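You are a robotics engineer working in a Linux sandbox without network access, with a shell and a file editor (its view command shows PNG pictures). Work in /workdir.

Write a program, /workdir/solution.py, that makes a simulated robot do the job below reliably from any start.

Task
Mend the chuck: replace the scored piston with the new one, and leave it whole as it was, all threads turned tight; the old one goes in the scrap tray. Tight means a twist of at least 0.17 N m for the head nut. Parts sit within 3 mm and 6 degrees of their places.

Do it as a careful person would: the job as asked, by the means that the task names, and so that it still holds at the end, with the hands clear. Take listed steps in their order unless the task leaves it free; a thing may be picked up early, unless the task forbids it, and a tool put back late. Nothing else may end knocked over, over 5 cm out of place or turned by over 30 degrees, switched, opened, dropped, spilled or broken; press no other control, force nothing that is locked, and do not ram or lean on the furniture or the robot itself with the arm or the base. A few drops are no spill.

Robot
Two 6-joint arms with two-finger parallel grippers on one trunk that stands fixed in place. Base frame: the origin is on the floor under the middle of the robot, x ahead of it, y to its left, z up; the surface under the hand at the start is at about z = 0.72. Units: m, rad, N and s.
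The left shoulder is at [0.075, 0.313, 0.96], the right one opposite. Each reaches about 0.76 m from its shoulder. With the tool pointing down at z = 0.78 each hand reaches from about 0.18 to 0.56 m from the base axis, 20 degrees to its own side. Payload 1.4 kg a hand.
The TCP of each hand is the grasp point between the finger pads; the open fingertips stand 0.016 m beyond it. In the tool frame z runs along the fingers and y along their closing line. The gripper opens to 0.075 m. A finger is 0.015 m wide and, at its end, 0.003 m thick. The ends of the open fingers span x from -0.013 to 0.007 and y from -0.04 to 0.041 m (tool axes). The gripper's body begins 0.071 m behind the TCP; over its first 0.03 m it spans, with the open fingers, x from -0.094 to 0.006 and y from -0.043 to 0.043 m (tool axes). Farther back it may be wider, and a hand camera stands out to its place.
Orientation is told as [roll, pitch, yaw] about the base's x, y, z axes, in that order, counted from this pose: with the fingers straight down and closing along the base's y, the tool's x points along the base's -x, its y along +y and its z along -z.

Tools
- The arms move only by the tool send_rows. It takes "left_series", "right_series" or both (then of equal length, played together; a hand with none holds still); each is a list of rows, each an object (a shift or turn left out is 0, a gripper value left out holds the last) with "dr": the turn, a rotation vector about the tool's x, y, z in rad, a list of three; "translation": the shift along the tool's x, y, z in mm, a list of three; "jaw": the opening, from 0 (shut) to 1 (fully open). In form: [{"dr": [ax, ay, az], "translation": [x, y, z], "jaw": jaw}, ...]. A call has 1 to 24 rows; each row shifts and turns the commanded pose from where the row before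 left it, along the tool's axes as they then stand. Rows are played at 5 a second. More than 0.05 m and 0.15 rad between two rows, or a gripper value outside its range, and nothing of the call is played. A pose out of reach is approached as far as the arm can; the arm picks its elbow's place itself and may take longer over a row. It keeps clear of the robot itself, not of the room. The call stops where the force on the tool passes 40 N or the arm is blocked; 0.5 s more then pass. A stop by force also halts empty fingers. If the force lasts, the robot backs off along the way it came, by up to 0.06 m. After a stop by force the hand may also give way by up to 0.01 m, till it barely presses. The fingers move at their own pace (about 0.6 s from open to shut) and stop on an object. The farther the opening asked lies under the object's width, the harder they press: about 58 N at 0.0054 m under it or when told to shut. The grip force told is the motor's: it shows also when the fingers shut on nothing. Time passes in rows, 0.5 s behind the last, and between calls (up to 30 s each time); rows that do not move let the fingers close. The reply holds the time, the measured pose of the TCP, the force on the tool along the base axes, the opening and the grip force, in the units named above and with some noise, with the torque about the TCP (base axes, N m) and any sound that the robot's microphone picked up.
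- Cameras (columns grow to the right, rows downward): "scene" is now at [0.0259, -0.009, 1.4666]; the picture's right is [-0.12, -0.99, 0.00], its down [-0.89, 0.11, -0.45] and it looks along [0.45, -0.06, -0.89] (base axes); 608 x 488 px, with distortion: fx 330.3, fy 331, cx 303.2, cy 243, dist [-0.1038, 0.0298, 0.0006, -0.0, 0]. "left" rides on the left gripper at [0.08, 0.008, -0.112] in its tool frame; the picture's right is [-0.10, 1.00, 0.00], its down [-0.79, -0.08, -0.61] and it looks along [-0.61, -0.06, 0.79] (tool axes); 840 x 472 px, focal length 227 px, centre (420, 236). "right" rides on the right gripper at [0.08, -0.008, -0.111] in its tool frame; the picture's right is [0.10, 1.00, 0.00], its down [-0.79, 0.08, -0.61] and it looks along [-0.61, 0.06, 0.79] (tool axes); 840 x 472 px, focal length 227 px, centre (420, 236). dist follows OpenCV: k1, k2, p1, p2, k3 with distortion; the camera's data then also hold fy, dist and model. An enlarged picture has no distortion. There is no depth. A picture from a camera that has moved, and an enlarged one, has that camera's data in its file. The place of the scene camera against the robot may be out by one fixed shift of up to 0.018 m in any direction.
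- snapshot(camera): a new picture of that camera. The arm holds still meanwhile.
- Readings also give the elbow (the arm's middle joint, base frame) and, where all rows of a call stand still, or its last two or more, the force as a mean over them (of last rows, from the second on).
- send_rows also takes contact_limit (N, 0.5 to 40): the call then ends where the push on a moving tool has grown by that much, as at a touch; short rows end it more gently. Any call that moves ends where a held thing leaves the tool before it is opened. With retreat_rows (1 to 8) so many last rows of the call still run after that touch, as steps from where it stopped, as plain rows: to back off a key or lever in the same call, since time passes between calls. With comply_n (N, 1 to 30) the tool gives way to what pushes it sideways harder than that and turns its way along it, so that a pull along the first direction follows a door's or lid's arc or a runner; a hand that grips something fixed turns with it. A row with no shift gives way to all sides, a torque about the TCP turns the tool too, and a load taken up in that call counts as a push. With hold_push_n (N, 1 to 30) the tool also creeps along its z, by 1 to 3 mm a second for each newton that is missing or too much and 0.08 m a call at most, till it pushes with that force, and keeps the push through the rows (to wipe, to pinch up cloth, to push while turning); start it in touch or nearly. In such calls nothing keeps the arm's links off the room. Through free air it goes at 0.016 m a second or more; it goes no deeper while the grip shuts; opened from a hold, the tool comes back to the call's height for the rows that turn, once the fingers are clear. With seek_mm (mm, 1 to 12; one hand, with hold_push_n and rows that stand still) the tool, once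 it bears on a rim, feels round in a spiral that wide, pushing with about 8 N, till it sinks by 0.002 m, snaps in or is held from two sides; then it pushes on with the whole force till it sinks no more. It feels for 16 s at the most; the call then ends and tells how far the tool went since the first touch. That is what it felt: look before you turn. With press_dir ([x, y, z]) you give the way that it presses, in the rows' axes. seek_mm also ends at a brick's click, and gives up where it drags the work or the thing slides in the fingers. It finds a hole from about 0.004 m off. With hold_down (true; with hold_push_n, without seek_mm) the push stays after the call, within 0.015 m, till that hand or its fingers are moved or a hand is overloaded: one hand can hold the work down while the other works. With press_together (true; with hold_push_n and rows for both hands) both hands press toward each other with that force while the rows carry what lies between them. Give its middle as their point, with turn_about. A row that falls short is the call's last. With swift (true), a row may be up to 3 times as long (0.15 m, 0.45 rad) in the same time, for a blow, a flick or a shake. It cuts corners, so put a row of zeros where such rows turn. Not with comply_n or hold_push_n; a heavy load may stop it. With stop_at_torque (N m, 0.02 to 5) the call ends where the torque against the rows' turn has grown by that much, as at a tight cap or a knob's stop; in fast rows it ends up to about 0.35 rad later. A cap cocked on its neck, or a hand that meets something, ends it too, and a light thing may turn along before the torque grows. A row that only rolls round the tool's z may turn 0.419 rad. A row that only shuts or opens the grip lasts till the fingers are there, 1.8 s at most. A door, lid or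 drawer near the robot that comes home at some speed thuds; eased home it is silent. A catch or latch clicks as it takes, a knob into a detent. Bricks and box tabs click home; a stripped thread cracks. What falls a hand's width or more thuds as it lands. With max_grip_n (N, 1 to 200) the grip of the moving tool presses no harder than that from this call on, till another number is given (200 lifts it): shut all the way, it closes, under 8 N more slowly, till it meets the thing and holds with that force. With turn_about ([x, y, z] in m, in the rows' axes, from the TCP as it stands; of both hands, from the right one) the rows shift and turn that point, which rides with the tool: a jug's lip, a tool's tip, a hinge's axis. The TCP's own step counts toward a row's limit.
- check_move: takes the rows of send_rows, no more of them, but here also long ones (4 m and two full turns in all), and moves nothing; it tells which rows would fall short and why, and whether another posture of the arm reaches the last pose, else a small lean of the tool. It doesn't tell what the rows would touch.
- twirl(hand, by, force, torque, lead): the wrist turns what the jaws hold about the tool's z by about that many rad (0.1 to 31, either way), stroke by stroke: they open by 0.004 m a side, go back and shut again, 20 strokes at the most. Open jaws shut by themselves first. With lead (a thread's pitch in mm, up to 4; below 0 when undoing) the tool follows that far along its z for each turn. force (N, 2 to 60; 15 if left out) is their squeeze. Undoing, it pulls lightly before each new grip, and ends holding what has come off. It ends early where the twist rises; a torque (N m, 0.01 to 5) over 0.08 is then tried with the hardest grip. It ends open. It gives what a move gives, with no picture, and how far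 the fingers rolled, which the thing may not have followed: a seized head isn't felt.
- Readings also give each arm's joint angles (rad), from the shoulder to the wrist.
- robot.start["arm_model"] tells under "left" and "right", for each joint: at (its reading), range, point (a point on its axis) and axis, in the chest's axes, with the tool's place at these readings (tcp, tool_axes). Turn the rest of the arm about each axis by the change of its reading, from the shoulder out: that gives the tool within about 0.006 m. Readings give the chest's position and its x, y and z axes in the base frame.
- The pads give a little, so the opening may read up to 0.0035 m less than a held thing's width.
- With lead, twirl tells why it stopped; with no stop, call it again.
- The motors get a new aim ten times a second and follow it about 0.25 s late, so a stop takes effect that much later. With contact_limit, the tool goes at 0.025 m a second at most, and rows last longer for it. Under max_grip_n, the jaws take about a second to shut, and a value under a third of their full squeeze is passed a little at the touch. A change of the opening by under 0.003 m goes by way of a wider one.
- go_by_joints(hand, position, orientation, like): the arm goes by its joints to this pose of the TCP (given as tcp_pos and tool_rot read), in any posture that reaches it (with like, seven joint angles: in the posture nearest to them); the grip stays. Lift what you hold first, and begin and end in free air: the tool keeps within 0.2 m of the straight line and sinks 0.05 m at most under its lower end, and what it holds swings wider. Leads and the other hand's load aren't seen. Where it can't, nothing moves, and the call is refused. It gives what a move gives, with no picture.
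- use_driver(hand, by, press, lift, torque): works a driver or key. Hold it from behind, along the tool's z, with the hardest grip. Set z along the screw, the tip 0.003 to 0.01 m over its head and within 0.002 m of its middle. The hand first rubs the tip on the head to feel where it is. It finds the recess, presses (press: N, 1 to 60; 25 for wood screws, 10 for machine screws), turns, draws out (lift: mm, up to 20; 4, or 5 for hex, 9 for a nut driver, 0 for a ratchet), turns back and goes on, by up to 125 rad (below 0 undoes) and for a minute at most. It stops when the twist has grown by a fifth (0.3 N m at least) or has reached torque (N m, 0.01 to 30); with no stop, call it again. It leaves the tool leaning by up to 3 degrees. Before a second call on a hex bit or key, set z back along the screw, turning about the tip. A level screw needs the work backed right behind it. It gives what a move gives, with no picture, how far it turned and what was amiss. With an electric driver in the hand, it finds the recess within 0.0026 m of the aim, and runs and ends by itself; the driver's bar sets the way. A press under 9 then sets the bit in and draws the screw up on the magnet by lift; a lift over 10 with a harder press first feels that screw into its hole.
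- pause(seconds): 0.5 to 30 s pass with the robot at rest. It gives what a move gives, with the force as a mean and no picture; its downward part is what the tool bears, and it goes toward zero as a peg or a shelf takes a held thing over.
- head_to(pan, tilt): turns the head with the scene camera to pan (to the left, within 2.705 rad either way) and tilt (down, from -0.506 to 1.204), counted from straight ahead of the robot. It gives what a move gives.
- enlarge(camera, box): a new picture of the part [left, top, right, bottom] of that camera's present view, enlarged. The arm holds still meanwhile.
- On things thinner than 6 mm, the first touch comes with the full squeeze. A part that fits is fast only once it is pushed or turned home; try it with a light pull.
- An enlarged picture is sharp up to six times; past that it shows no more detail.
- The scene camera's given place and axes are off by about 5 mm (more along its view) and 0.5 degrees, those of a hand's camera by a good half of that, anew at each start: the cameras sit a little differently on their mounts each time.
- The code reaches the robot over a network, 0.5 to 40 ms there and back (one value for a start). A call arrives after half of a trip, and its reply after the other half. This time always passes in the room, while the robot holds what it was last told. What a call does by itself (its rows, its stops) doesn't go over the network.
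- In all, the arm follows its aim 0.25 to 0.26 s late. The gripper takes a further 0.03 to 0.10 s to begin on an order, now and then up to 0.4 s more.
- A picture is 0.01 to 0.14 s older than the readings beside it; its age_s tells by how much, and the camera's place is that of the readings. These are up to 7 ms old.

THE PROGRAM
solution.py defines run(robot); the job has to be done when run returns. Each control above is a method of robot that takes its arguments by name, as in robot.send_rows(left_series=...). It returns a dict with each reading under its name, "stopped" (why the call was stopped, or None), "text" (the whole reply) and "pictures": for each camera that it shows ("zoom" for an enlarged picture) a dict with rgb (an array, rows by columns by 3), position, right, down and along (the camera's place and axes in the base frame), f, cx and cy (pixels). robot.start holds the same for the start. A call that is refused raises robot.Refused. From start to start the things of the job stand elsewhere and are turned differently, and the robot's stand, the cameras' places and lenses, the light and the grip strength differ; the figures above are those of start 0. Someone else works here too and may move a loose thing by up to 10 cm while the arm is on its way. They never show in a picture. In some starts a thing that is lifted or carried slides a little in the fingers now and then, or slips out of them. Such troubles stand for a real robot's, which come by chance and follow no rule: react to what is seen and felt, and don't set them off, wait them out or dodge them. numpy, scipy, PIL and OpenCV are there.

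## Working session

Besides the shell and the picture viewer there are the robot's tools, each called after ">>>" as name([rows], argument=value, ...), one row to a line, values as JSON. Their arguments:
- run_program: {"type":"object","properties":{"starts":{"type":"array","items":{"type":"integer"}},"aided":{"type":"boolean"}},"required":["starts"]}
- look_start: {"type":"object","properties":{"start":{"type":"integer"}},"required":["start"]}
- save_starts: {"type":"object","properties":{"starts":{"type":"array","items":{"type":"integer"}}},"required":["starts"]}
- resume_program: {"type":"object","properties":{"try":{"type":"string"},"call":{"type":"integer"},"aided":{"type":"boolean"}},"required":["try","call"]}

Start 0 reads:
t: 0.0
left_tcp_pos: [0.2408, 0.4889, 0.9887]
left_tool_rot: [0.023, 0.002, 0.002]
left_force: [0.7, -0.2, -0.4]
left_moment: [0.06, -0.02, -0.02]
left_grip_width: 0.075
left_finger_force: 0.0
left_joint angles: [-0.688, 0.07, 0.0, 1.719, 1.339, 1.59, -0.686]
left_elbow: [0.09, 0.324, 1.2229]
right_tcp_pos: [0.3159, -0.1107, 0.9897]
right_tool_rot: [-0.005, -0.003, 0.004]
right_force: [0.5, -0.2, 0.3]
right_moment: [0.02, 0.0, 0.0]
right_grip_width: 0.075
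right_finger_force: 0.0
right_joint angles: [0.567, 0.321, 0.0, 1.412, 1.408, 1.578, 0.564]
right_elbow: [0.147, -0.245, 1.211]
chest position: [0.0, 0.0002, 0.96]
chest axes: [[1.0, -0.0004, 0.0], [0.0004, 1.0, 0.0], [0.0, 0.0, 1.0]]
head pan, tilt: [-0.124, 1.105]
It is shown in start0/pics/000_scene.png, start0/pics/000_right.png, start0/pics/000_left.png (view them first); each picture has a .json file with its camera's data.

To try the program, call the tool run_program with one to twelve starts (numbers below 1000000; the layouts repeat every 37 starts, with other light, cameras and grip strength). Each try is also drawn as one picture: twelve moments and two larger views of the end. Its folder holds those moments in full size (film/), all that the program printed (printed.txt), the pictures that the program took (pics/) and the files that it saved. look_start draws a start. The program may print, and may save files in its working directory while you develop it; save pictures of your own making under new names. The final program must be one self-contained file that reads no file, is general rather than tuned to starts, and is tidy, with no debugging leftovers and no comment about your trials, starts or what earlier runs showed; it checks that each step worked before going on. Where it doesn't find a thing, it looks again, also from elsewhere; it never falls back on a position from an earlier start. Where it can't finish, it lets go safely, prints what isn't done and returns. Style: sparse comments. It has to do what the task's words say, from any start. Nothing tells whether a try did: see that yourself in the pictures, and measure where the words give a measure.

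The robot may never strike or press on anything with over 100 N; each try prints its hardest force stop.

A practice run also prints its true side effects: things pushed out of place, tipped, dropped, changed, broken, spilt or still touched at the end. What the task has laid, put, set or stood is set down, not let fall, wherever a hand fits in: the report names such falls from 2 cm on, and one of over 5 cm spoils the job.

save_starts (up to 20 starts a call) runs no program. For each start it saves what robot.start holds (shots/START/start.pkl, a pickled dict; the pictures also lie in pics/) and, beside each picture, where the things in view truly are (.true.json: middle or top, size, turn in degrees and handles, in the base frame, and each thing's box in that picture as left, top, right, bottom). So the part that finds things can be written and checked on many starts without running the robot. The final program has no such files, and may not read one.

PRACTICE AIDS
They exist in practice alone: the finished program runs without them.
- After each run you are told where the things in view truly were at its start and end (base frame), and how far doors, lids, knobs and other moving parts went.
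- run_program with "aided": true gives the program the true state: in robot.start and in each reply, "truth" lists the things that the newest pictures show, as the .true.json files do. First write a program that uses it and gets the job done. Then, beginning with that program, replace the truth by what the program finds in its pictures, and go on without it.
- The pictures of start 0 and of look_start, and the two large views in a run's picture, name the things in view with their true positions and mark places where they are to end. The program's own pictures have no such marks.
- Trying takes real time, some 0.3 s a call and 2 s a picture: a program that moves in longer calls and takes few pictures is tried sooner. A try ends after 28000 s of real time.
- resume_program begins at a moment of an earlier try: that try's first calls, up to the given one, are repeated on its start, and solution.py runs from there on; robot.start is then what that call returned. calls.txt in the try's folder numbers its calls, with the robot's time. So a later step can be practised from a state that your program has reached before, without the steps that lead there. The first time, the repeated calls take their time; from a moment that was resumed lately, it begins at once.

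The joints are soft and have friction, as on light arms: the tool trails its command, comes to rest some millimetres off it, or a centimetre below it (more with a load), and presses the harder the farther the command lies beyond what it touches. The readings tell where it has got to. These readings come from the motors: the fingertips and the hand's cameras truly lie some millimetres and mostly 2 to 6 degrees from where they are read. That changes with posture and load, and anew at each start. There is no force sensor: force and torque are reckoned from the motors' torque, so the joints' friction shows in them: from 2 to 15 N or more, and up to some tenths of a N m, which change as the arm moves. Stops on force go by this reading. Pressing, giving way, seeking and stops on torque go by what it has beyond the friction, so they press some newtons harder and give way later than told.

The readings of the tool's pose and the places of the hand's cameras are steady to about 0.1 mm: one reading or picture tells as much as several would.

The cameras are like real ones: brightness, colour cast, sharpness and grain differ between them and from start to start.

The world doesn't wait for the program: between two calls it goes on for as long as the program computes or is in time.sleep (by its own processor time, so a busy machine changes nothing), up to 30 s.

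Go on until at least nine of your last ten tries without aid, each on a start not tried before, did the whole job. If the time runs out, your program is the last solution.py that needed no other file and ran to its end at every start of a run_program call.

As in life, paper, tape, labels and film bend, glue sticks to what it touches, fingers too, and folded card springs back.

```bash
cd /workdir; ls -laR . | head -50; cat start0/pics/*.json; nproc; free -g; python3 -c "import cv2, scipy, numpy; print(cv2.__version__, scipy.__version__, numpy.__version__)"
```

```text
.:
total 16
drwxr-xr-x  4 agent agent 4096 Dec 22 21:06 .
drwxr-xr-x 22 root  root  4096 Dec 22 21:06 ..
drwxr-xr-x  2 agent agent 4096 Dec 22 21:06 pics
drwxr-xr-x  3 agent agent 4096 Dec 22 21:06 start0

./pics:
total 8
drwxr-xr-x 2 agent agent 4096 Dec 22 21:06 .
drwxr-xr-x 4 agent agent 4096 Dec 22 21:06 ..

./start0:
total 12
drwxr-xr-x 3 agent agent 4096 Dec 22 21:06 .
drwxr-xr-x 4 agent agent 4096 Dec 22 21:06 ..
drwxr-xr-x 2 agent agent 4096 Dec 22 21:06 pics

./start0/pics:
total 1312
drwxr-xr-x 2 agent agent   4096 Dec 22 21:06 .
drwxr-xr-x 3 agent agent   4096 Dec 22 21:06 ..
-rw-r--r-- 1 agent agent    198 Jan  1  1970 000_left.json
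-rw-r--r-- 1 agent agent 455680 Jan  1  1970 000_left.png
-rw-r--r-- 1 agent agent    197 Jan  1  1970 000_right.json
-rw-r--r-- 1 agent agent 484402 Jan  1  1970 000_right.png
-rw-r--r-- 1 agent agent    275 Jan  1  1970 000_scene.json
-rw-r--r-- 1 agent agent 374134 Jan  1  1970 000_scene.png
{"position": [0.1608, 0.4934, 1.1019], "right": [0.096, 0.9951, 0.0238], "down": [0.7877, -0.0906, 0.6093], "along": [0.6085, -0.0398, -0.7926], "f": 227.2, "cx": 420.0, "cy": 236.0, "age_s": 0.039}{"position": [0.235, -0.1177, 1.1005], "right": [-0.0999, 0.995, -0.0063], "down": [0.7834, 0.0825, 0.616], "along": [0.6134, 0.0567, -0.7877], "f": 227.2, "cx": 420.0, "cy": 236.0, "age_s": 0.043}{"position": [0.0259, -0.009, 1.4666], "right": [-0.1247, -0.9922, 0.0], "down": [-0.8863, 0.1114, -0.4496], "along": [0.4461, -0.0561, -0.8932], "f": 330.3, "cx": 303.2, "cy": 243.0, "fy": 331.0, "dist": [-0.1038, 0.0298, 0.0006, -0.0, 0], "model": "radial", "age_s": 0.035}2
               total        used        free      shared  buff/cache   available
Mem:               3           0           3           0           0           3
Swap:              0           0           0
4.12.0 1.16.1 2.3.5
```

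View /workdir/start0/pics/000_scene.png

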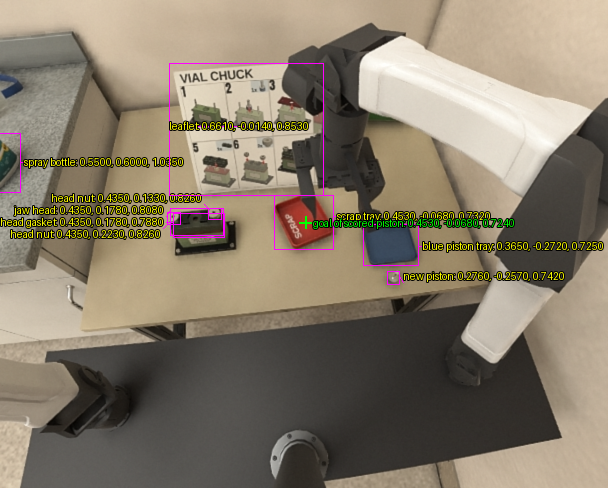

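View /workdir/start0/pics/000_right.png

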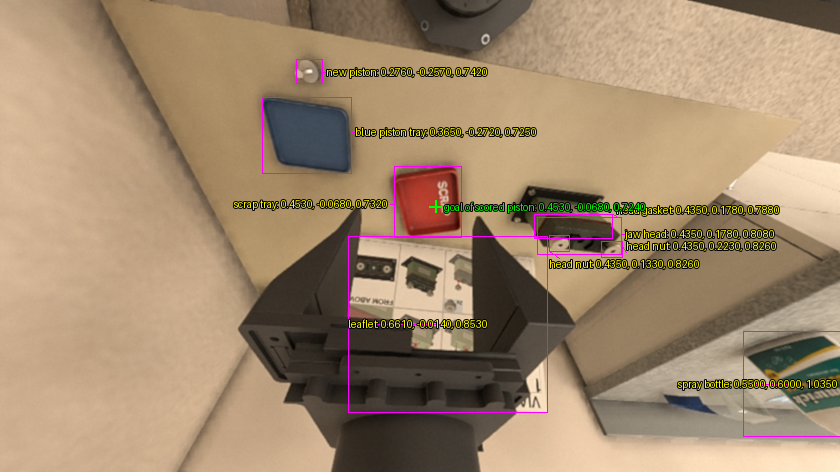

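View /workdir/start0/pics/000_left.png

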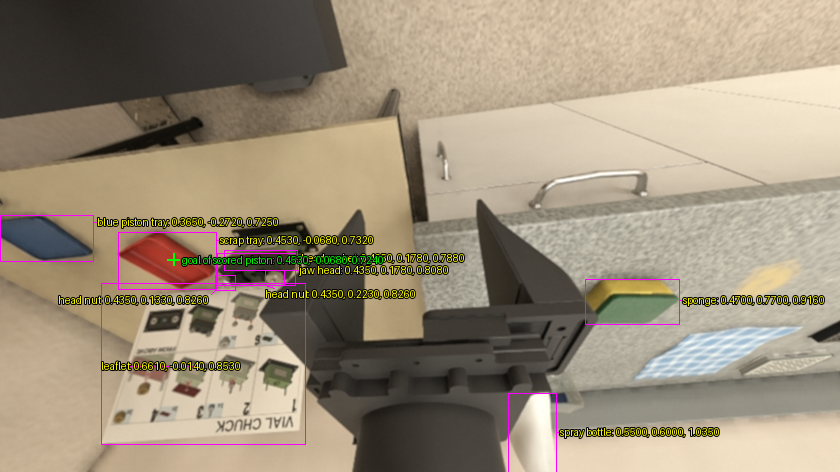

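>>> save_starts(starts=[0,1,2,3,4,5,6,7,8,9,10,11,12,13,14,15,16,17,18,19])

```text
shots/0: start.pkl, pics/000_scene.true.json, pics/000_right.true.json, pics/000_left.true.json
shots/1: start.pkl, pics/000_scene.true.json, pics/000_right.true.json, pics/000_left.true.json
shots/2: start.pkl, pics/000_scene.true.json, pics/000_right.true.json, pics/000_left.true.json
shots/3: start.pkl, pics/000_scene.true.json, pics/000_right.true.json, pics/000_left.true.json
shots/4: start.pkl, pics/000_scene.true.json, pics/000_right.true.json, pics/000_left.true.json
shots/5: start.pkl, pics/000_scene.true.json, pics/000_right.true.json, pics/000_left.true.json
shots/6: start.pkl, pics/000_scene.true.json, pics/000_right.true.json, pics/000_left.true.json
shots/7: start.pkl, pics/000_scene.true.json, pics/000_right.true.json, pics/000_left.true.json
shots/8: start.pkl, pics/000_scene.true.json, pics/000_right.true.json, pics/000_left.true.json
shots/9: start.pkl, pics/000_scene.true.json, pics/000_right.true.json, pics/000_left.true.json
shots/10: start.pkl, pics/000_scene.true.json, pics/000_right.true.json, pics/000_left.true.json
shots/11: start.pkl, pics/000_scene.true.json, pics/000_right.true.json, pics/000_left.true.json
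shots/12: start.pkl, pics/000_scene.true.json, pics/000_right.true.json, pics/000_left.true.json
shots/13: start.pkl, pics/000_scene.true.json, pics/000_right.true.json, pics/000_left.true.json
shots/14: start.pkl, pics/000_scene.true.json, pics/000_right.true.json, pics/000_left.true.json
shots/15: start.pkl, pics/000_scene.true.json, pics/000_right.true.json, pics/000_left.true.json
shots/16: start.pkl, pics/000_scene.true.json, pics/000_right.true.json, pics/000_left.true.json
shots/17: start.pkl, pics/000_scene.true.json, pics/000_right.true.json, pics/000_left.true.json
shots/18: start.pkl, pics/000_scene.true.json, pics/000_right.true.json, pics/000_left.true.json
shots/19: start.pkl, pics/000_scene.true.json, pics/000_right.true.json, pics/000_left.true.json
```

>>> save_starts(starts=[20,21,22,23,24,25,26,27,28,29,30,31,32,33,34,35,36])

```text
shots/20: start.pkl, pics/000_scene.true.json, pics/000_right.true.json, pics/000_left.true.json
shots/21: start.pkl, pics/000_scene.true.json, pics/000_right.true.json, pics/000_left.true.json
shots/22: start.pkl, pics/000_scene.true.json, pics/000_right.true.json, pics/000_left.true.json
shots/23: start.pkl, pics/000_scene.true.json, pics/000_right.true.json, pics/000_left.true.json
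shots/24: start.pkl, pics/000_scene.true.json, pics/000_right.true.json, pics/000_left.true.json
shots/25: start.pkl, pics/000_scene.true.json, pics/000_right.true.json, pics/000_left.true.json
shots/26: start.pkl, pics/000_scene.true.json, pics/000_right.true.json, pics/000_left.true.json
shots/27: start.pkl, pics/000_scene.true.json, pics/000_right.true.json, pics/000_left.true.json
shots/28: start.pkl, pics/000_scene.true.json, pics/000_right.true.json, pics/000_left.true.json
shots/29: start.pkl, pics/000_scene.true.json, pics/000_right.true.json, pics/000_left.true.json
shots/30: start.pkl, pics/000_scene.true.json, pics/000_right.true.json, pics/000_left.true.json
shots/31: start.pkl, pics/000_scene.true.json, pics/000_right.true.json, pics/000_left.true.json
shots/32: start.pkl, pics/000_scene.true.json, pics/000_right.true.json, pics/000_left.true.json
shots/33: start.pkl, pics/000_scene.true.json, pics/000_right.true.json, pics/000_left.true.json
shots/34: start.pkl, pics/000_scene.true.json, pics/000_right.true.json, pics/000_left.true.json
shots/35: start.pkl, pics/000_scene.true.json, pics/000_right.true.json, pics/000_left.true.json
shots/36: start.pkl, pics/000_scene.true.json, pics/000_right.true.json, pics/000_left.true.json
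```

```bash
cd /workdir; cat shots/0/pics/000_scene.true.json; echo; python3 -c "
import pickle
d=pickle.load(open('shots/0/start.pkl','rb'))
for k,v in d.items():
    if k=='pictures':
        for c,p in v.items(): print(c,{a:(b if a!='rgb' else b.shape) for a,b in p.items()})
    else: print(k,':',v)
"
python3 -c "
from PIL import Image
for g in range(4):
    im=Image.new('RGB',(608*4,488*3))
    for i in range(12):
        s=g*12+i
        if s<37: im.paste(Image.open(f'shots/{s}/pics/000_scene.png'),(608*(i%4),488*(i//4)))
    im.save(f'pics/m{g}.png')
"
```

```text
{"time_s": 0.0, "things": [{"name": "new piston", "centre": [0.276, -0.257, 0.742], "size": [0.024, 0.024, 0.044], "yaw": -57.0, "tilt": 0, "foot_top_z": [0.72, 0.764], "box": [387, 271, 399, 284]}, {"name": "head gasket", "centre": [0.435, 0.178, 0.788], "size": [0.116, 0.048, 0.005], "yaw": -90.0, "tilt": 0, "foot_top_z": [0.786, 0.791], "box": [173, 213, 224, 237]}, {"name": "jaw head", "centre": [0.435, 0.178, 0.808], "size": [0.112, 0.044, 0.034], "yaw": -90.0, "tilt": 0, "foot_top_z": [0.791, 0.825], "box": [170, 208, 223, 235]}, {"name": "head nut", "centre": [0.435, 0.223, 0.826], "size": [0.025, 0.025, 0.018], "yaw": -90.0, "tilt": 0, "foot_top_z": [0.817, 0.835], "box": [167, 212, 180, 224]}, {"name": "head nut", "centre": [0.435, 0.133, 0.826], "size": [0.025, 0.025, 0.018], "yaw": -90.0, "tilt": 0, "foot_top_z": [0.817, 0.835], "box": [208, 208, 221, 219]}, {"name": "scrap tray", "top": [0.453, -0.068, 0.724], "size": [0.124, 0.104], "yaw": 18.0}, {"name": "scrap tray", "centre": [0.453, -0.068, 0.732], "size": [0.13, 0.11, 0.025], "yaw": 18.0, "tilt": 0, "foot_top_z": [0.72, 0.745], "box": [274, 195, 333, 249]}, {"name": "blue piston tray", "centre": [0.365, -0.272, 0.725], "size": [0.12, 0.1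, 0.011], "yaw": -90.0, "tilt": 0, "foot_top_z": [0.72, 0.731], "box": [363, 224, 418, 265]}, {"name": "spray bottle", "centre": [0.55, 0.6, 1.035], "size": [0.111, 0.058, 0.27], "yaw": -20.0, "tilt": 0, "foot_top_z": [0.9, 1.17], "box": [-7, 133, 20, 192]}, {"name": "sponge", "centre": [0.47, 0.77, 0.916], "corners": [[0.492, 0.72, 0.903], [0.508, 0.809, 0.903], [0.449, 0.819, 0.917], [0.433, 0.731, 0.929]], "top_z": 0.932}, {"name": "leaflet", "centre": [0.661, -0.014, 0.853], "size": [0.42, 0.193, 0.265], "yaw": -91.0, "tilt": 0, "foot_top_z": [0.72, 0.985], "box": [169, 63, 323, 195]}]}
stopped : None
text : t: 0.0
left_tcp_pos: [0.2408, 0.4889, 0.9887]
left_tool_rot: [0.023, 0.002, 0.002]
left_force: [0.7, -0.2, -0.4]
left_moment: [0.06, -0.02, -0.02]
left_grip_width: 0.075
left_finger_force: 0.0
left_joint angles: [-0.688, 0.07, 0.0, 1.719, 1.339, 1.59, -0.686]
left_elbow: [0.09, 0.324, 1.2229]
right_tcp_pos: [0.3159, -0.1107, 0.9897]
right_tool_rot: [-0.005, -0.003, 0.004]
right_force: [0.5, -0.2, 0.3]
right_moment: [0.02, 0.0, 0.0]
right_grip_width: 0.075
right_finger_force: 0.0
right_joint angles: [0.567, 0.321, 0.0, 1.412, 1.408, 1.578, 0.564]
right_elbow: [0.147, -0.245, 1.211]
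chest position: [0.0, 0.0002, 0.96]
chest axes: [[1.0, -0.0004, 0.0], [0.0004, 1.0, 0.0], [0.0, 0.0, 1.0]]
head pan, tilt: [-0.124, 1.105]
t : 0.0
left_tcp_pos : [0.2408, 0.4889, 0.9887]
left_tool_rot : [0.023, 0.002, 0.002]
left_force : [0.7, -0.2, -0.4]
left_moment : [0.06, -0.02, -0.02]
left_grip_width : 0.075
left_finger_force : 0.0
left_joint angles : [-0.688, 0.07, 0.0, 1.719, 1.339, 1.59, -0.686]
left_elbow : [0.09, 0.324, 1.2229]
right_tcp_pos : [0.3159, -0.1107, 0.9897]
right_tool_rot : [-0.005, -0.003, 0.004]
right_force : [0.5, -0.2, 0.3]
right_moment : [0.02, 0.0, 0.0]
right_grip_width : 0.075
right_finger_force : 0.0
right_joint angles : [0.567, 0.321, 0.0, 1.412, 1.408, 1.578, 0.564]
right_elbow : [0.147, -0.245, 1.211]
chest position : [0.0, 0.0002, 0.96]
chest axes : [[1.0, -0.0004, 0.0], [0.0004, 1.0, 0.0], [0.0, 0.0, 1.0]]
head pan, tilt : [-0.124, 1.105]
scene {'position': array([ 0.0259, -0.009 ,  1.4666]), 'right': array([-0.1247, -0.9922,  0.    ]), 'down': array([-0.8863,  0.1114, -0.4496]), 'along': array([ 0.4461, -0.0561, -0.8932]), 'f': 330.3, 'cx': 303.2, 'cy': 243.0, 'fy': 331.0, 'dist': array([-0.1038,  0.0298,  0.0006, -0.    ,  0.    ]), 'model': 'radial', 'age_s': 0.035, 'rgb': (488, 608, 3)}
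right {'position': array([ 0.235 , -0.1177,  1.1005]), 'right': array([-0.0999,  0.995 , -0.0063]), 'down': array([0.7834, 0.0825, 0.616 ]), 'along': array([ 0.6134,  0.0567, -0.7877]), 'f': 227.2, 'cx': 420.0, 'cy': 236.0, 'age_s': 0.043, 'rgb': (472, 840, 3)}
left {'position': array([0.1608, 0.4934, 1.1019]), 'right': array([0.096 , 0.9951, 0.0238]), 'down': array([ 0.7877, -0.0906,  0.6093]), 'along': array([ 0.6085, -0.0398, -0.7926]), 'f': 227.2, 'cx': 420.0, 'cy': 236.0, 'age_s': 0.039, 'rgb': (472, 840, 3)}
arm_model : {'left': {'at': [-0.68836, 0.06964, 0.0, 1.71932, 1.33937, 1.59052, -0.68557], 'range': [[-2.58309, 3.01942], [-1.53589, 2.05949], [0.0, 0.0], [0.03491, 3.05433], [-1.53589, 1.53589], [0.03491, 3.10669], [-2.05949, 2.05949]], 'point': [[0.06, 0.3, -0.0409], [0.0755, 0.3127, 0.0], [0.0755, 0.3127, 0.0], [0.0897, 0.3244, 0.2634], [0.2844, 0.4846, 0.2689], [0.3157, 0.5103, 0.1954], [0.2851, 0.486, 0.1596]], 'axis': [[0.0, 0.0, -1.0], [-0.6352, 0.7723, 0.0], [0.0, 0.0, 0.0], [-0.6352, 0.7723, 0.0], [-0.6352, 0.7723, 0.0], [0.7722, 0.6352, 0.0131], [0.0024, -0.0235, 0.9997]], 'slides': [False, False, False, False, False, False, False], 'tcp': [0.2408, 0.489, 0.0287], 'tool_axes': [[-1.0, -0.0028, 0.0023], [-0.0028, 0.9997, 0.0235], [-0.0024, 0.0235, -0.9997]]}, 'right': {'at': [0.56741, 0.32044, 0.0, 1.41284, 1.40813, 1.57813, 0.56374], 'range': [[-2.58309, 3.01942], [-1.53589, 2.05949], [0.0, 0.0], [0.03491, 3.05433], [-1.53589, 1.53589], [0.03491, 3.10669], [-2.05949, 2.05949]], 'point': [[0.06, -0.3, -0.0409], [0.0769, -0.2892, 0.0], [0.0769, -0.2892, 0.0], [0.147, -0.2445, 0.2506], [0.359, -0.1094, 0.2702], [0.3924, -0.0882, 0.1962], [0.3592, -0.1096, 0.1609]], 'axis': [[0.0, 0.0, 1.0], [-0.5374, 0.8433, 0.0], [0.0, 0.0, 0.0], [-0.5374, 0.8433, 0.0],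 [-0.5374, 0.8433, 0.0], [-0.8433, -0.5374, -0.0002], [0.0041, -0.0061, -1.0]], 'slides': [False, False, False, False, False, False, False], 'tcp': [0.3158, -0.1106, 0.0297], 'tool_axes': [[-1.0, -0.0036, -0.0041], [-0.0035, 1.0, -0.0061], [0.0041, -0.0061, -1.0]]}}
```

View /workdir/pics/m0.png

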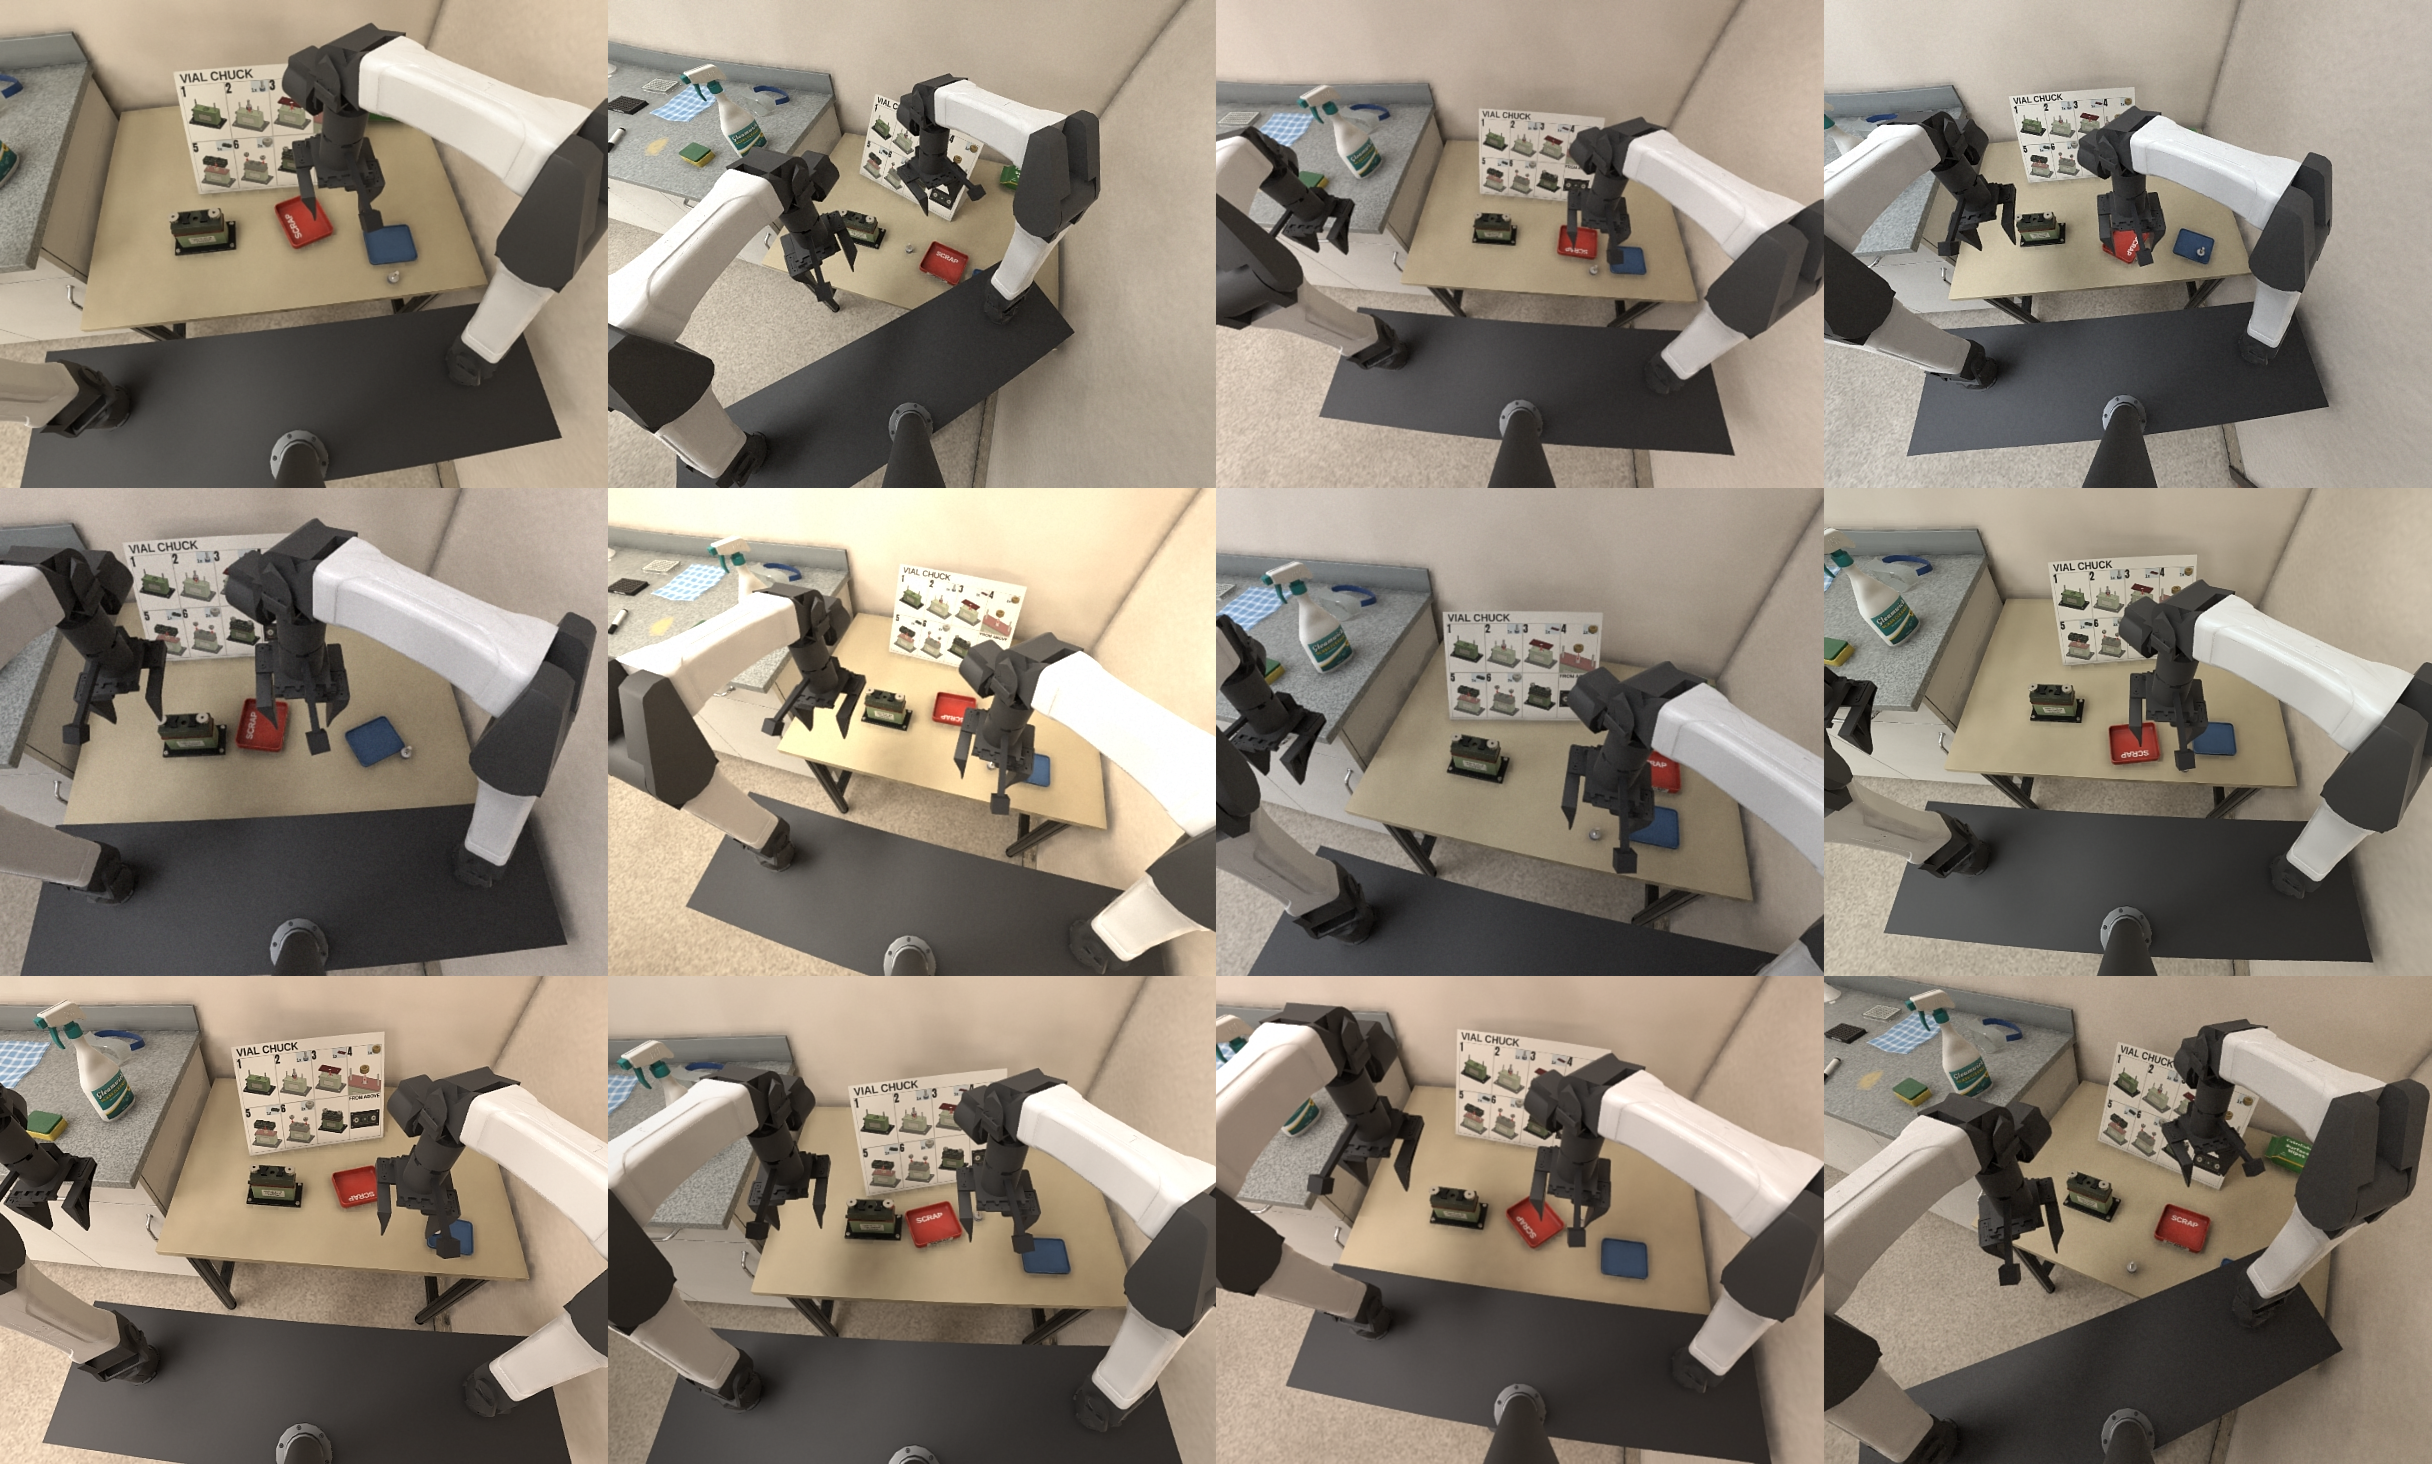

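```bash
cd /workdir; cat > tab.py <<'E'
import json,pickle
for s in range(37):
    T={}
    for c in ['scene','left','right']:
        for t in json.load(open(f'shots/{s}/pics/000_{c}.true.json'))['things']:
            if 'centre' in t and 'yaw' in t: T[t['name']]=t
    d=pickle.load(open(f'shots/{s}/start.pkl','rb'))
    f=lambda n: ('%6.3f %6.3f %5.3f %4d'%(*T[n]['centre'],T[n]['yaw'])) if n in T else ' '*24
    print('%2d'%s,'H',f('jaw head'),'|N',f('new piston'),'|S',f('scrap tray'),'|B',f('blue piston tray'),'|L',f('leaflet'), d['left_tcp_pos'],d['right_tcp_pos'],d['pictures']['left']['f'], set(T)-{'jaw head','new piston','scrap tray','blue piston tray','leaflet','head nut','head gasket','spray bottle'})
E
python3 tab.py
cat > solution.py <<'E'
def run(robot):
    robot.enlarge(camera='scene', box=[225,50,395,185])
    robot.enlarge(camera='scene', box=[230,65,315,130])
    robot.enlarge(camera='scene', box=[305,58,390,123])
    robot.enlarge(camera='scene', box=[235,118,320,183])
    robot.enlarge(camera='scene', box=[305,112,390,177])
    robot.enlarge(camera='scene', box=[232,175,317,240])
    print([a for a in dir(robot) if not a.startswith('_')])
E
```

```text
 0 H  0.435  0.178 0.808  -90 |N  0.276 -0.257 0.742  -57 |S  0.453 -0.068 0.732   18 |B  0.365 -0.272 0.725  -90 |L  0.661 -0.014 0.853  -91 [0.2408, 0.4889, 0.9887] [0.3159, -0.1107, 0.9897] 227.2 set()
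 1 H  0.504 -0.111 0.808 -135 |N  0.372 -0.225 0.742  -68 |S  0.273 -0.297 0.732 -146 |B  0.136 -0.380 0.725 -135 |L  0.634 -0.396 0.853 -153 [0.2725, 0.0018, 0.991] [0.3216, -0.2789, 0.9898] 227.2 set()
 2 H  0.485  0.128 0.808  -90 |N  0.367 -0.205 0.742  -52 |S  0.468 -0.157 0.732   84 |B  0.415 -0.322 0.725  -90 |L                          [0.2566, 0.4713, 0.9892] [0.3073, -0.1292, 0.99] 227.2 set()
 3 H  0.485  0.228 0.808  -90 |N  0.362 -0.280 0.746 -108 |S  0.430 -0.047 0.732  145 |B  0.394 -0.267 0.725 -118 |L                          [0.3118, 0.2428, 0.9903] [0.2695, -0.04, 0.9902] 227.2 set()
 4 H  0.385  0.228 0.808  -90 |N  0.322 -0.272 0.742   71 |S  0.415  0.064 0.732  -10 |B  0.361 -0.204 0.725  -67 |L                          [0.3055, 0.2492, 0.9897] [0.2709, -0.0269, 1.0125] 227.2 set()
 5 H  0.535  0.228 0.808  -90 |N  0.442 -0.113 0.742  -46 |S  0.608  0.025 0.732   93 |B  0.465 -0.222 0.725  -90 |L                          [0.2943, 0.2625, 0.9897] [0.2686, -0.0567, 0.9898] 227.2 set()
 6 H  0.485  0.228 0.808  -90 |N  0.361 -0.088 0.742  -23 |S  0.565 -0.222 0.732  -90 |B  0.415 -0.222 0.725  -90 |L                          [0.2321, 0.4973, 0.9885] [0.2656, -0.0603, 0.9901] 227.2 set()
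 7 H  0.485  0.228 0.808  -90 |N  0.323 -0.137 0.742   65 |S  0.384  0.001 0.732   99 |B  0.415 -0.222 0.725  -90 |L                          [0.2092, 0.5075, 1.0194] [0.269, -0.0521, 0.9897] 227.2 set()
 8 H  0.535  0.128 0.808  -90 |N  0.446 -0.304 0.746   21 |S  0.571 -0.103 0.732  109 |B  0.443 -0.346 0.725  -99 |L                          [0.2603, 0.4659, 0.9893] [0.3004, -0.1481, 0.9899] 227.2 set()
 9 H  0.485  0.128 0.808  -90 |N  0.527 -0.155 0.742  167 |S  0.493 -0.031 0.732  -71 |B  0.415 -0.322 0.725  -90 |L                          [0.3275, 0.2217, 0.9901] [0.3157, -0.114, 0.99] 227.2 set()
10 H  0.385  0.228 0.808  -90 |N  0.396 -0.102 0.742 -179 |S  0.389  0.020 0.732   43 |B  0.315 -0.222 0.725  -90 |L                          [0.2756, 0.2825, 1.0297] [0.2692, -0.0362, 0.9904] 227.2 set()
11 H  0.504 -0.111 0.808 -135 |N  0.275 -0.140 0.742 -166 |S  0.328 -0.310 0.732 -134 |B  0.136 -0.380 0.725 -135 |L  0.628 -0.413 0.853 -140 [0.2715, 0.0401, 0.9904] [0.307, -0.3077, 0.9899] 227.2 set()
12 H  0.485  0.128 0.808  -90 |N  0.600 -0.069 0.742  -28 |S  0.370 -0.085 0.732 -148 |B  0.415 -0.322 0.725  -90 |L                          [0.2939, 0.1605, 1.0182] [0.2655, -0.061, 0.9902] 227.2 set()
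13 H  0.485  0.228 0.808  -90 |N  0.344 -0.250 0.746   96 |S  0.565 -0.222 0.732  -90 |B  0.391 -0.222 0.725 -115 |L                          [0.2439, 0.4834, 1.0188] [0.2628, -0.0781, 0.99] 227.2 set()
14 H  0.485  0.178 0.808  -90 |N  0.511 -0.270 0.742 -138 |S  0.450 -0.104 0.732  126 |B  0.415 -0.272 0.725  -90 |L                          [0.246, 0.4803, 0.9884] [0.262, -0.0803, 0.9901] 227.2 set()
15 H  0.535  0.228 0.808  -90 |N  0.382 -0.035 0.742  164 |S  0.521 -0.065 0.732  164 |B  0.465 -0.222 0.725  -90 |L                          [0.3039, 0.2516, 1.0219] [0.2708, -0.0353, 0.9896] 227.2 set()
16 H  0.535  0.178 0.808  -90 |N  0.414 -0.133 0.742  109 |S  0.521  0.008 0.732   23 |B  0.465 -0.272 0.725  -90 |L                          [0.2292, 0.4964, 0.9888] [0.2675, -0.0419, 0.9903] 227.2 set()
17 H  0.485  0.128 0.808  -90 |N  0.433 -0.165 0.742  157 |S  0.534 -0.192 0.732   91 |B  0.415 -0.322 0.725  -90 |L                          [0.2881, 0.1691, 0.9902] [0.2524, -0.1023, 1.0303] 227.2 set()
18 H  0.485  0.228 0.808  -90 |N  0.443 -0.093 0.742  167 |S  0.565 -0.222 0.732  -90 |B  0.415 -0.222 0.725  -90 |L                          [0.3136, 0.2438, 0.9897] [0.2644, -0.0733, 0.9903] 227.2 set()
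19 H  0.504 -0.111 0.808 -135 |N  0.354 -0.234 0.742  -80 |S  0.243 -0.486 0.732 -135 |B  0.136 -0.380 0.725 -135 |L  0.625 -0.470 0.853 -136 [0.3116, 0.3602, 0.9871] [0.2626, -0.2936, 1.0143] 227.2 set()
20 H  0.385  0.178 0.808  -90 |N  0.464 -0.170 0.742 -157 |S  0.335  0.033 0.732  -24 |B  0.315 -0.272 0.725  -90 |L  0.679 -0.014 0.853  -87 [0.33, 0.2184, 0.99] [0.2693, -0.042, 0.9904] 227.2 set()
21 H  0.485  0.178 0.808  -90 |N  0.340  0.033 0.742  127 |S  0.494  0.013 0.732   44 |B  0.415 -0.272 0.725  -90 |L                          [0.3164, 0.2907, 0.9902] [0.2703, -0.0147, 0.9897] 227.2 set()
22 H  0.435  0.228 0.808  -90 |N  0.348 -0.226 0.746  155 |S  0.337 -0.046 0.732  -89 |B  0.380 -0.255 0.725  -72 |L                          [0.2198, 0.5027, 0.9906] [0.2721, -0.0202, 0.9903] 227.2 set()
23 H  0.535  0.078 0.808  -90 |N  0.507 -0.120 0.742  132 |S  0.619 -0.103 0.732  169 |B  0.465 -0.372 0.725  -90 |L                          [0.3069, 0.129, 0.9901] [0.3045, -0.1371, 0.9903] 227.2 set()
24 H  0.485  0.228 0.808  -90 |N  0.319 -0.157 0.742  -99 |S  0.425 -0.071 0.732   -8 |B  0.415 -0.222 0.725  -90 |L                          [0.3261, 0.2255, 0.99] [0.2693, -0.0382, 0.9894] 227.2 set()
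25 H  0.485  0.128 0.808  -90 |N  0.506 -0.081 0.742  -16 |S                          |B  0.415 -0.322 0.725  -90 |L                          [0.2962, 0.1576, 1.0228] [0.2713, -0.0691, 1.0266] 227.2 set()
26 H  0.435  0.228 0.808  -90 |N  0.416 -0.182 0.746  159 |S  0.419  0.068 0.732  114 |B  0.400 -0.155 0.725  -73 |L                          [0.2918, 0.2672, 0.9895] [0.2731, -0.0169, 0.9899] 227.2 set()
27 H  0.485  0.228 0.808  -90 |N  0.358  0.005 0.742 -120 |S  0.513 -0.023 0.732   33 |B  0.415 -0.222 0.725  -90 |L                          [0.2704, 0.2813, 1.0112] [0.2696, -0.037, 0.9899] 227.2 set()
28 H  0.485  0.228 0.808  -90 |N  0.360 -0.310 0.742 -119 |S  0.459 -0.018 0.732   -9 |B  0.415 -0.222 0.725  -90 |L                          [0.3099, 0.2463, 1.0323] [0.2669, -0.0535, 0.9899] 227.2 set()
29 H  0.385  0.178 0.808  -90 |N  0.369 -0.152 0.742  154 |S  0.422  0.017 0.732 -101 |B  0.315 -0.272 0.725  -90 |L  0.666  0.090 0.853  -77 [0.3271, 0.2207, 0.9899] [0.2677, -0.0519, 0.9902] 227.2 set()
30 H  0.385  0.178 0.808  -90 |N  0.468 -0.235 0.746 -115 |S  0.423 -0.085 0.732  -96 |B  0.440 -0.266 0.725  -75 |L  0.686  0.107 0.853  -94 [0.2984, 0.1502, 0.9903] [0.2653, -0.068, 0.9897] 227.2 set()
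31 H  0.435  0.228 0.808  -90 |N  0.278  0.020 0.742  136 |S  0.515 -0.222 0.732  -90 |B  0.365 -0.222 0.725  -90 |L                          [0.3224, 0.2261, 0.9902] [0.2724, -0.0156, 0.9896] 227.2 set()
32 H  0.485  0.228 0.808  -90 |N  0.531 -0.163 0.742  -97 |S  0.541 -0.029 0.732  151 |B  0.415 -0.222 0.725  -90 |L                          [0.2243, 0.5025, 0.9887] [0.2686, -0.0441, 0.99] 227.2 set()
33 H  0.435  0.178 0.808  -90 |N  0.559 -0.177 0.742   38 |S  0.391 -0.082 0.732  -91 |B  0.365 -0.272 0.725  -90 |L                          [0.2386, 0.4909, 1.0298] [0.26, -0.0851, 0.9898] 227.2 set()
34 H  0.485  0.228 0.808  -90 |N  0.583 -0.039 0.742   66 |S  0.565 -0.222 0.732  -90 |B  0.415 -0.222 0.725  -90 |L                          [0.3221, 0.2324, 0.9895] [0.2649, -0.0714, 0.9901] 227.2 set()
35 H  0.385  0.178 0.808  -90 |N  0.456  0.001 0.742   29 |S  0.465 -0.272 0.732  -90 |B  0.315 -0.272 0.725  -90 |L                          [0.3147, 0.2338, 0.9896] [0.2607, -0.0811, 0.9904] 227.2 set()
36 H  0.485  0.228 0.808  -90 |N  0.446  0.077 0.742  106 |S  0.565 -0.222 0.732  -90 |B  0.415 -0.222 0.725  -90 |L                          [0.3134, 0.2415, 0.9903] [0.2662, -0.0642, 0.9892] 227.2 set()
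```

>>> run_program(starts=[8], aided=true)

```text
start 8: the program ran to its end; ended at 0 s after 6 calls; force stops 0; side effects: none; picture: runs/003_start8/film.png
truly, at the start (base frame, m): new piston middle [0.446, -0.304, 0.746], turned 21.0 degrees; head gasket middle [0.535, 0.128, 0.788], turned -90.0 degrees; jaw head middle [0.535, 0.128, 0.808], turned -90.0 degrees; head nut middle [0.535, 0.173, 0.826], turned -90.0 degrees; head nut middle [0.535, 0.083, 0.826], turned -90.0 degrees; scrap tray top [0.571, -0.103, 0.724], turned 109.0 degrees; blue piston tray middle [0.443, -0.346, 0.725], turned -99.0 degrees; scrap tray middle [0.571, -0.103, 0.732], turned 109.0 degrees; spray bottle trigger middle [0.616, 0.562, 1.125], turned to -0.0 degrees (shut 0.0, open 20.0); spray bottle middle [0.65, 0.55, 1.035], turned -20.0 degrees; sponge middle [0.57, 0.72, 0.916]
truly, at the end (base frame, m): new piston middle [0.446, -0.304, 0.746], turned 21.0 degrees; head gasket middle [0.535, 0.128, 0.788], turned -90.0 degrees; jaw head middle [0.535, 0.128, 0.808], turned -90.0 degrees; head nut middle [0.535, 0.173, 0.826], turned -90.0 degrees; head nut middle [0.535, 0.083, 0.826], turned -90.0 degrees; scored piston middle [0.535, 0.128, 0.788], turned -90.0 degrees; scrap tray top [0.571, -0.103, 0.724], turned 109.0 degrees; blue piston tray middle [0.443, -0.346, 0.725], turned -99.0 degrees; scrap tray middle [0.571, -0.103, 0.732], turned 109.0 degrees; spray bottle trigger middle [0.616, 0.562, 1.125], turned to -0.0 degrees (shut 0.0, open 20.0); spray bottle middle [0.65, 0.55, 1.035], turned -20.0 degrees; sponge middle [0.57, 0.72, 0.916]
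truly, parts that move: spray bottle trigger turns from 0 (shut) to 20 (open) degrees: -0 at the start, -0 to -0 on the way, -0 at the end
['Refused', 'start']
```

```bash
cd /workdir; ls -R runs/003_start8; cat runs/003_start8/calls.txt; cat runs/003_start8/pics/*zoom*.json | head -c 1500
```

```text
runs/003_start8:
calls.txt
film
film.png
pics
printed.txt
solution.py

runs/003_start8/film:
00_0s.png
01_0s.png
02_0s.png
03_0s.png
04_0s.png
05_0s.png
06_0s.png
07_0s.png
08_0s.png
09_0s.png
10_0s.png
11_0s.png

runs/003_start8/pics:
000_left.json
000_left.png
000_right.json
000_right.png
000_scene.json
000_scene.png
001_zoom.json
001_zoom.png
002_zoom.json
002_zoom.png
003_zoom.json
003_zoom.png
004_zoom.json
004_zoom.png
005_zoom.json
005_zoom.png
006_zoom.json
006_zoom.png
1 0.0 s enlarge
2 0.1 s enlarge
3 0.1 s enlarge
4 0.1 s enlarge
5 0.1 s enlarge
6 0.1 s enlarge
{"position": [0.032, 0.0063, 1.4716], "right": [0.0812, -0.9967, 0.0], "down": [-0.8585, -0.07, -0.508], "along": [0.5063, 0.0413, -0.8614], "f": 1094.8, "cx": 279.6, "cy": 683.2, "age_s": 0.046}{"position": [0.032, 0.0063, 1.4716], "right": [0.0813, -0.9967, 0.0], "down": [-0.8585, -0.07, -0.508], "along": [0.5063, 0.0413, -0.8614], "f": 2227.2, "cx": 523.7, "cy": 1272.9, "age_s": 0.022}{"position": [0.032, 0.0063, 1.4716], "right": [0.0813, -0.9967, 0.0], "down": [-0.8585, -0.07, -0.508], "along": [0.5063, 0.0413, -0.8614], "f": 2216.1, "cx": -12.8, "cy": 1320.6, "age_s": 0.022}{"position": [0.032, 0.0063, 1.4716], "right": [0.0813, -0.9967, 0.0], "down": [-0.8585, -0.0701, -0.508], "along": [0.5063, 0.0413, -0.8614], "f": 2265.8, "cx": 488.1, "cy": 900.8, "age_s": 0.042}{"position": [0.032, 0.0063, 1.4716], "right": [0.0813, -0.9967, 0.0], "down": [-0.8585, -0.0701, -0.508], "along": [0.5063, 0.0413,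 -0.8614], "f": 2252.1, "cx": -12.4, "cy": 941.5, "age_s": 0.052}{"position": [0.032, 0.0063, 1.4716], "right": [0.0814, -0.9967, 0.0], "down": [-0.8585, -0.0701, -0.508], "along": [0.5063, 0.0413, -0.8614], "f": 2289.2, "cx": 509.4, "cy": 496.9, "age_s": 0.029}
```

```bash
cd /workdir; cat > mont.py <<'E'
import sys
from PIL import Image, ImageDraw
def mont(out, cols, scale, files):
    ims=[Image.open(f).convert('RGB') for f in files]
    ims=[i.resize((int(i.width*scale),int(i.height*scale)),Image.LANCZOS) for i in ims]
    w=max(i.width for i in ims);h=max(i.height for i in ims)
    rows=(len(ims)+cols-1)//cols
    m=Image.new('RGB',(w*cols,h*rows))
    d=ImageDraw.Draw(m)
    for k,i in enumerate(ims):
        m.paste(i,(w*(k%cols),h*(k//cols)))
        d.text((w*(k%cols)+3,h*(k//cols)+3),'/'.join(files[k].split('/')[-3:]).replace('/pics',''),fill=(255,255,0))
    m.save(out)
if __name__=='__main__':
    mont(sys.argv[1],int(sys.argv[2]),float(sys.argv[3]),sys.argv[4:])
E
python3 mont.py pics/a.png 2 1.6 runs/003_start8/pics/00[2345]_zoom.png; python3 mont.py pics/b.png 2 1.5 runs/003_start8/pics/00[16]_zoom.png
```

```text
(no output)
```

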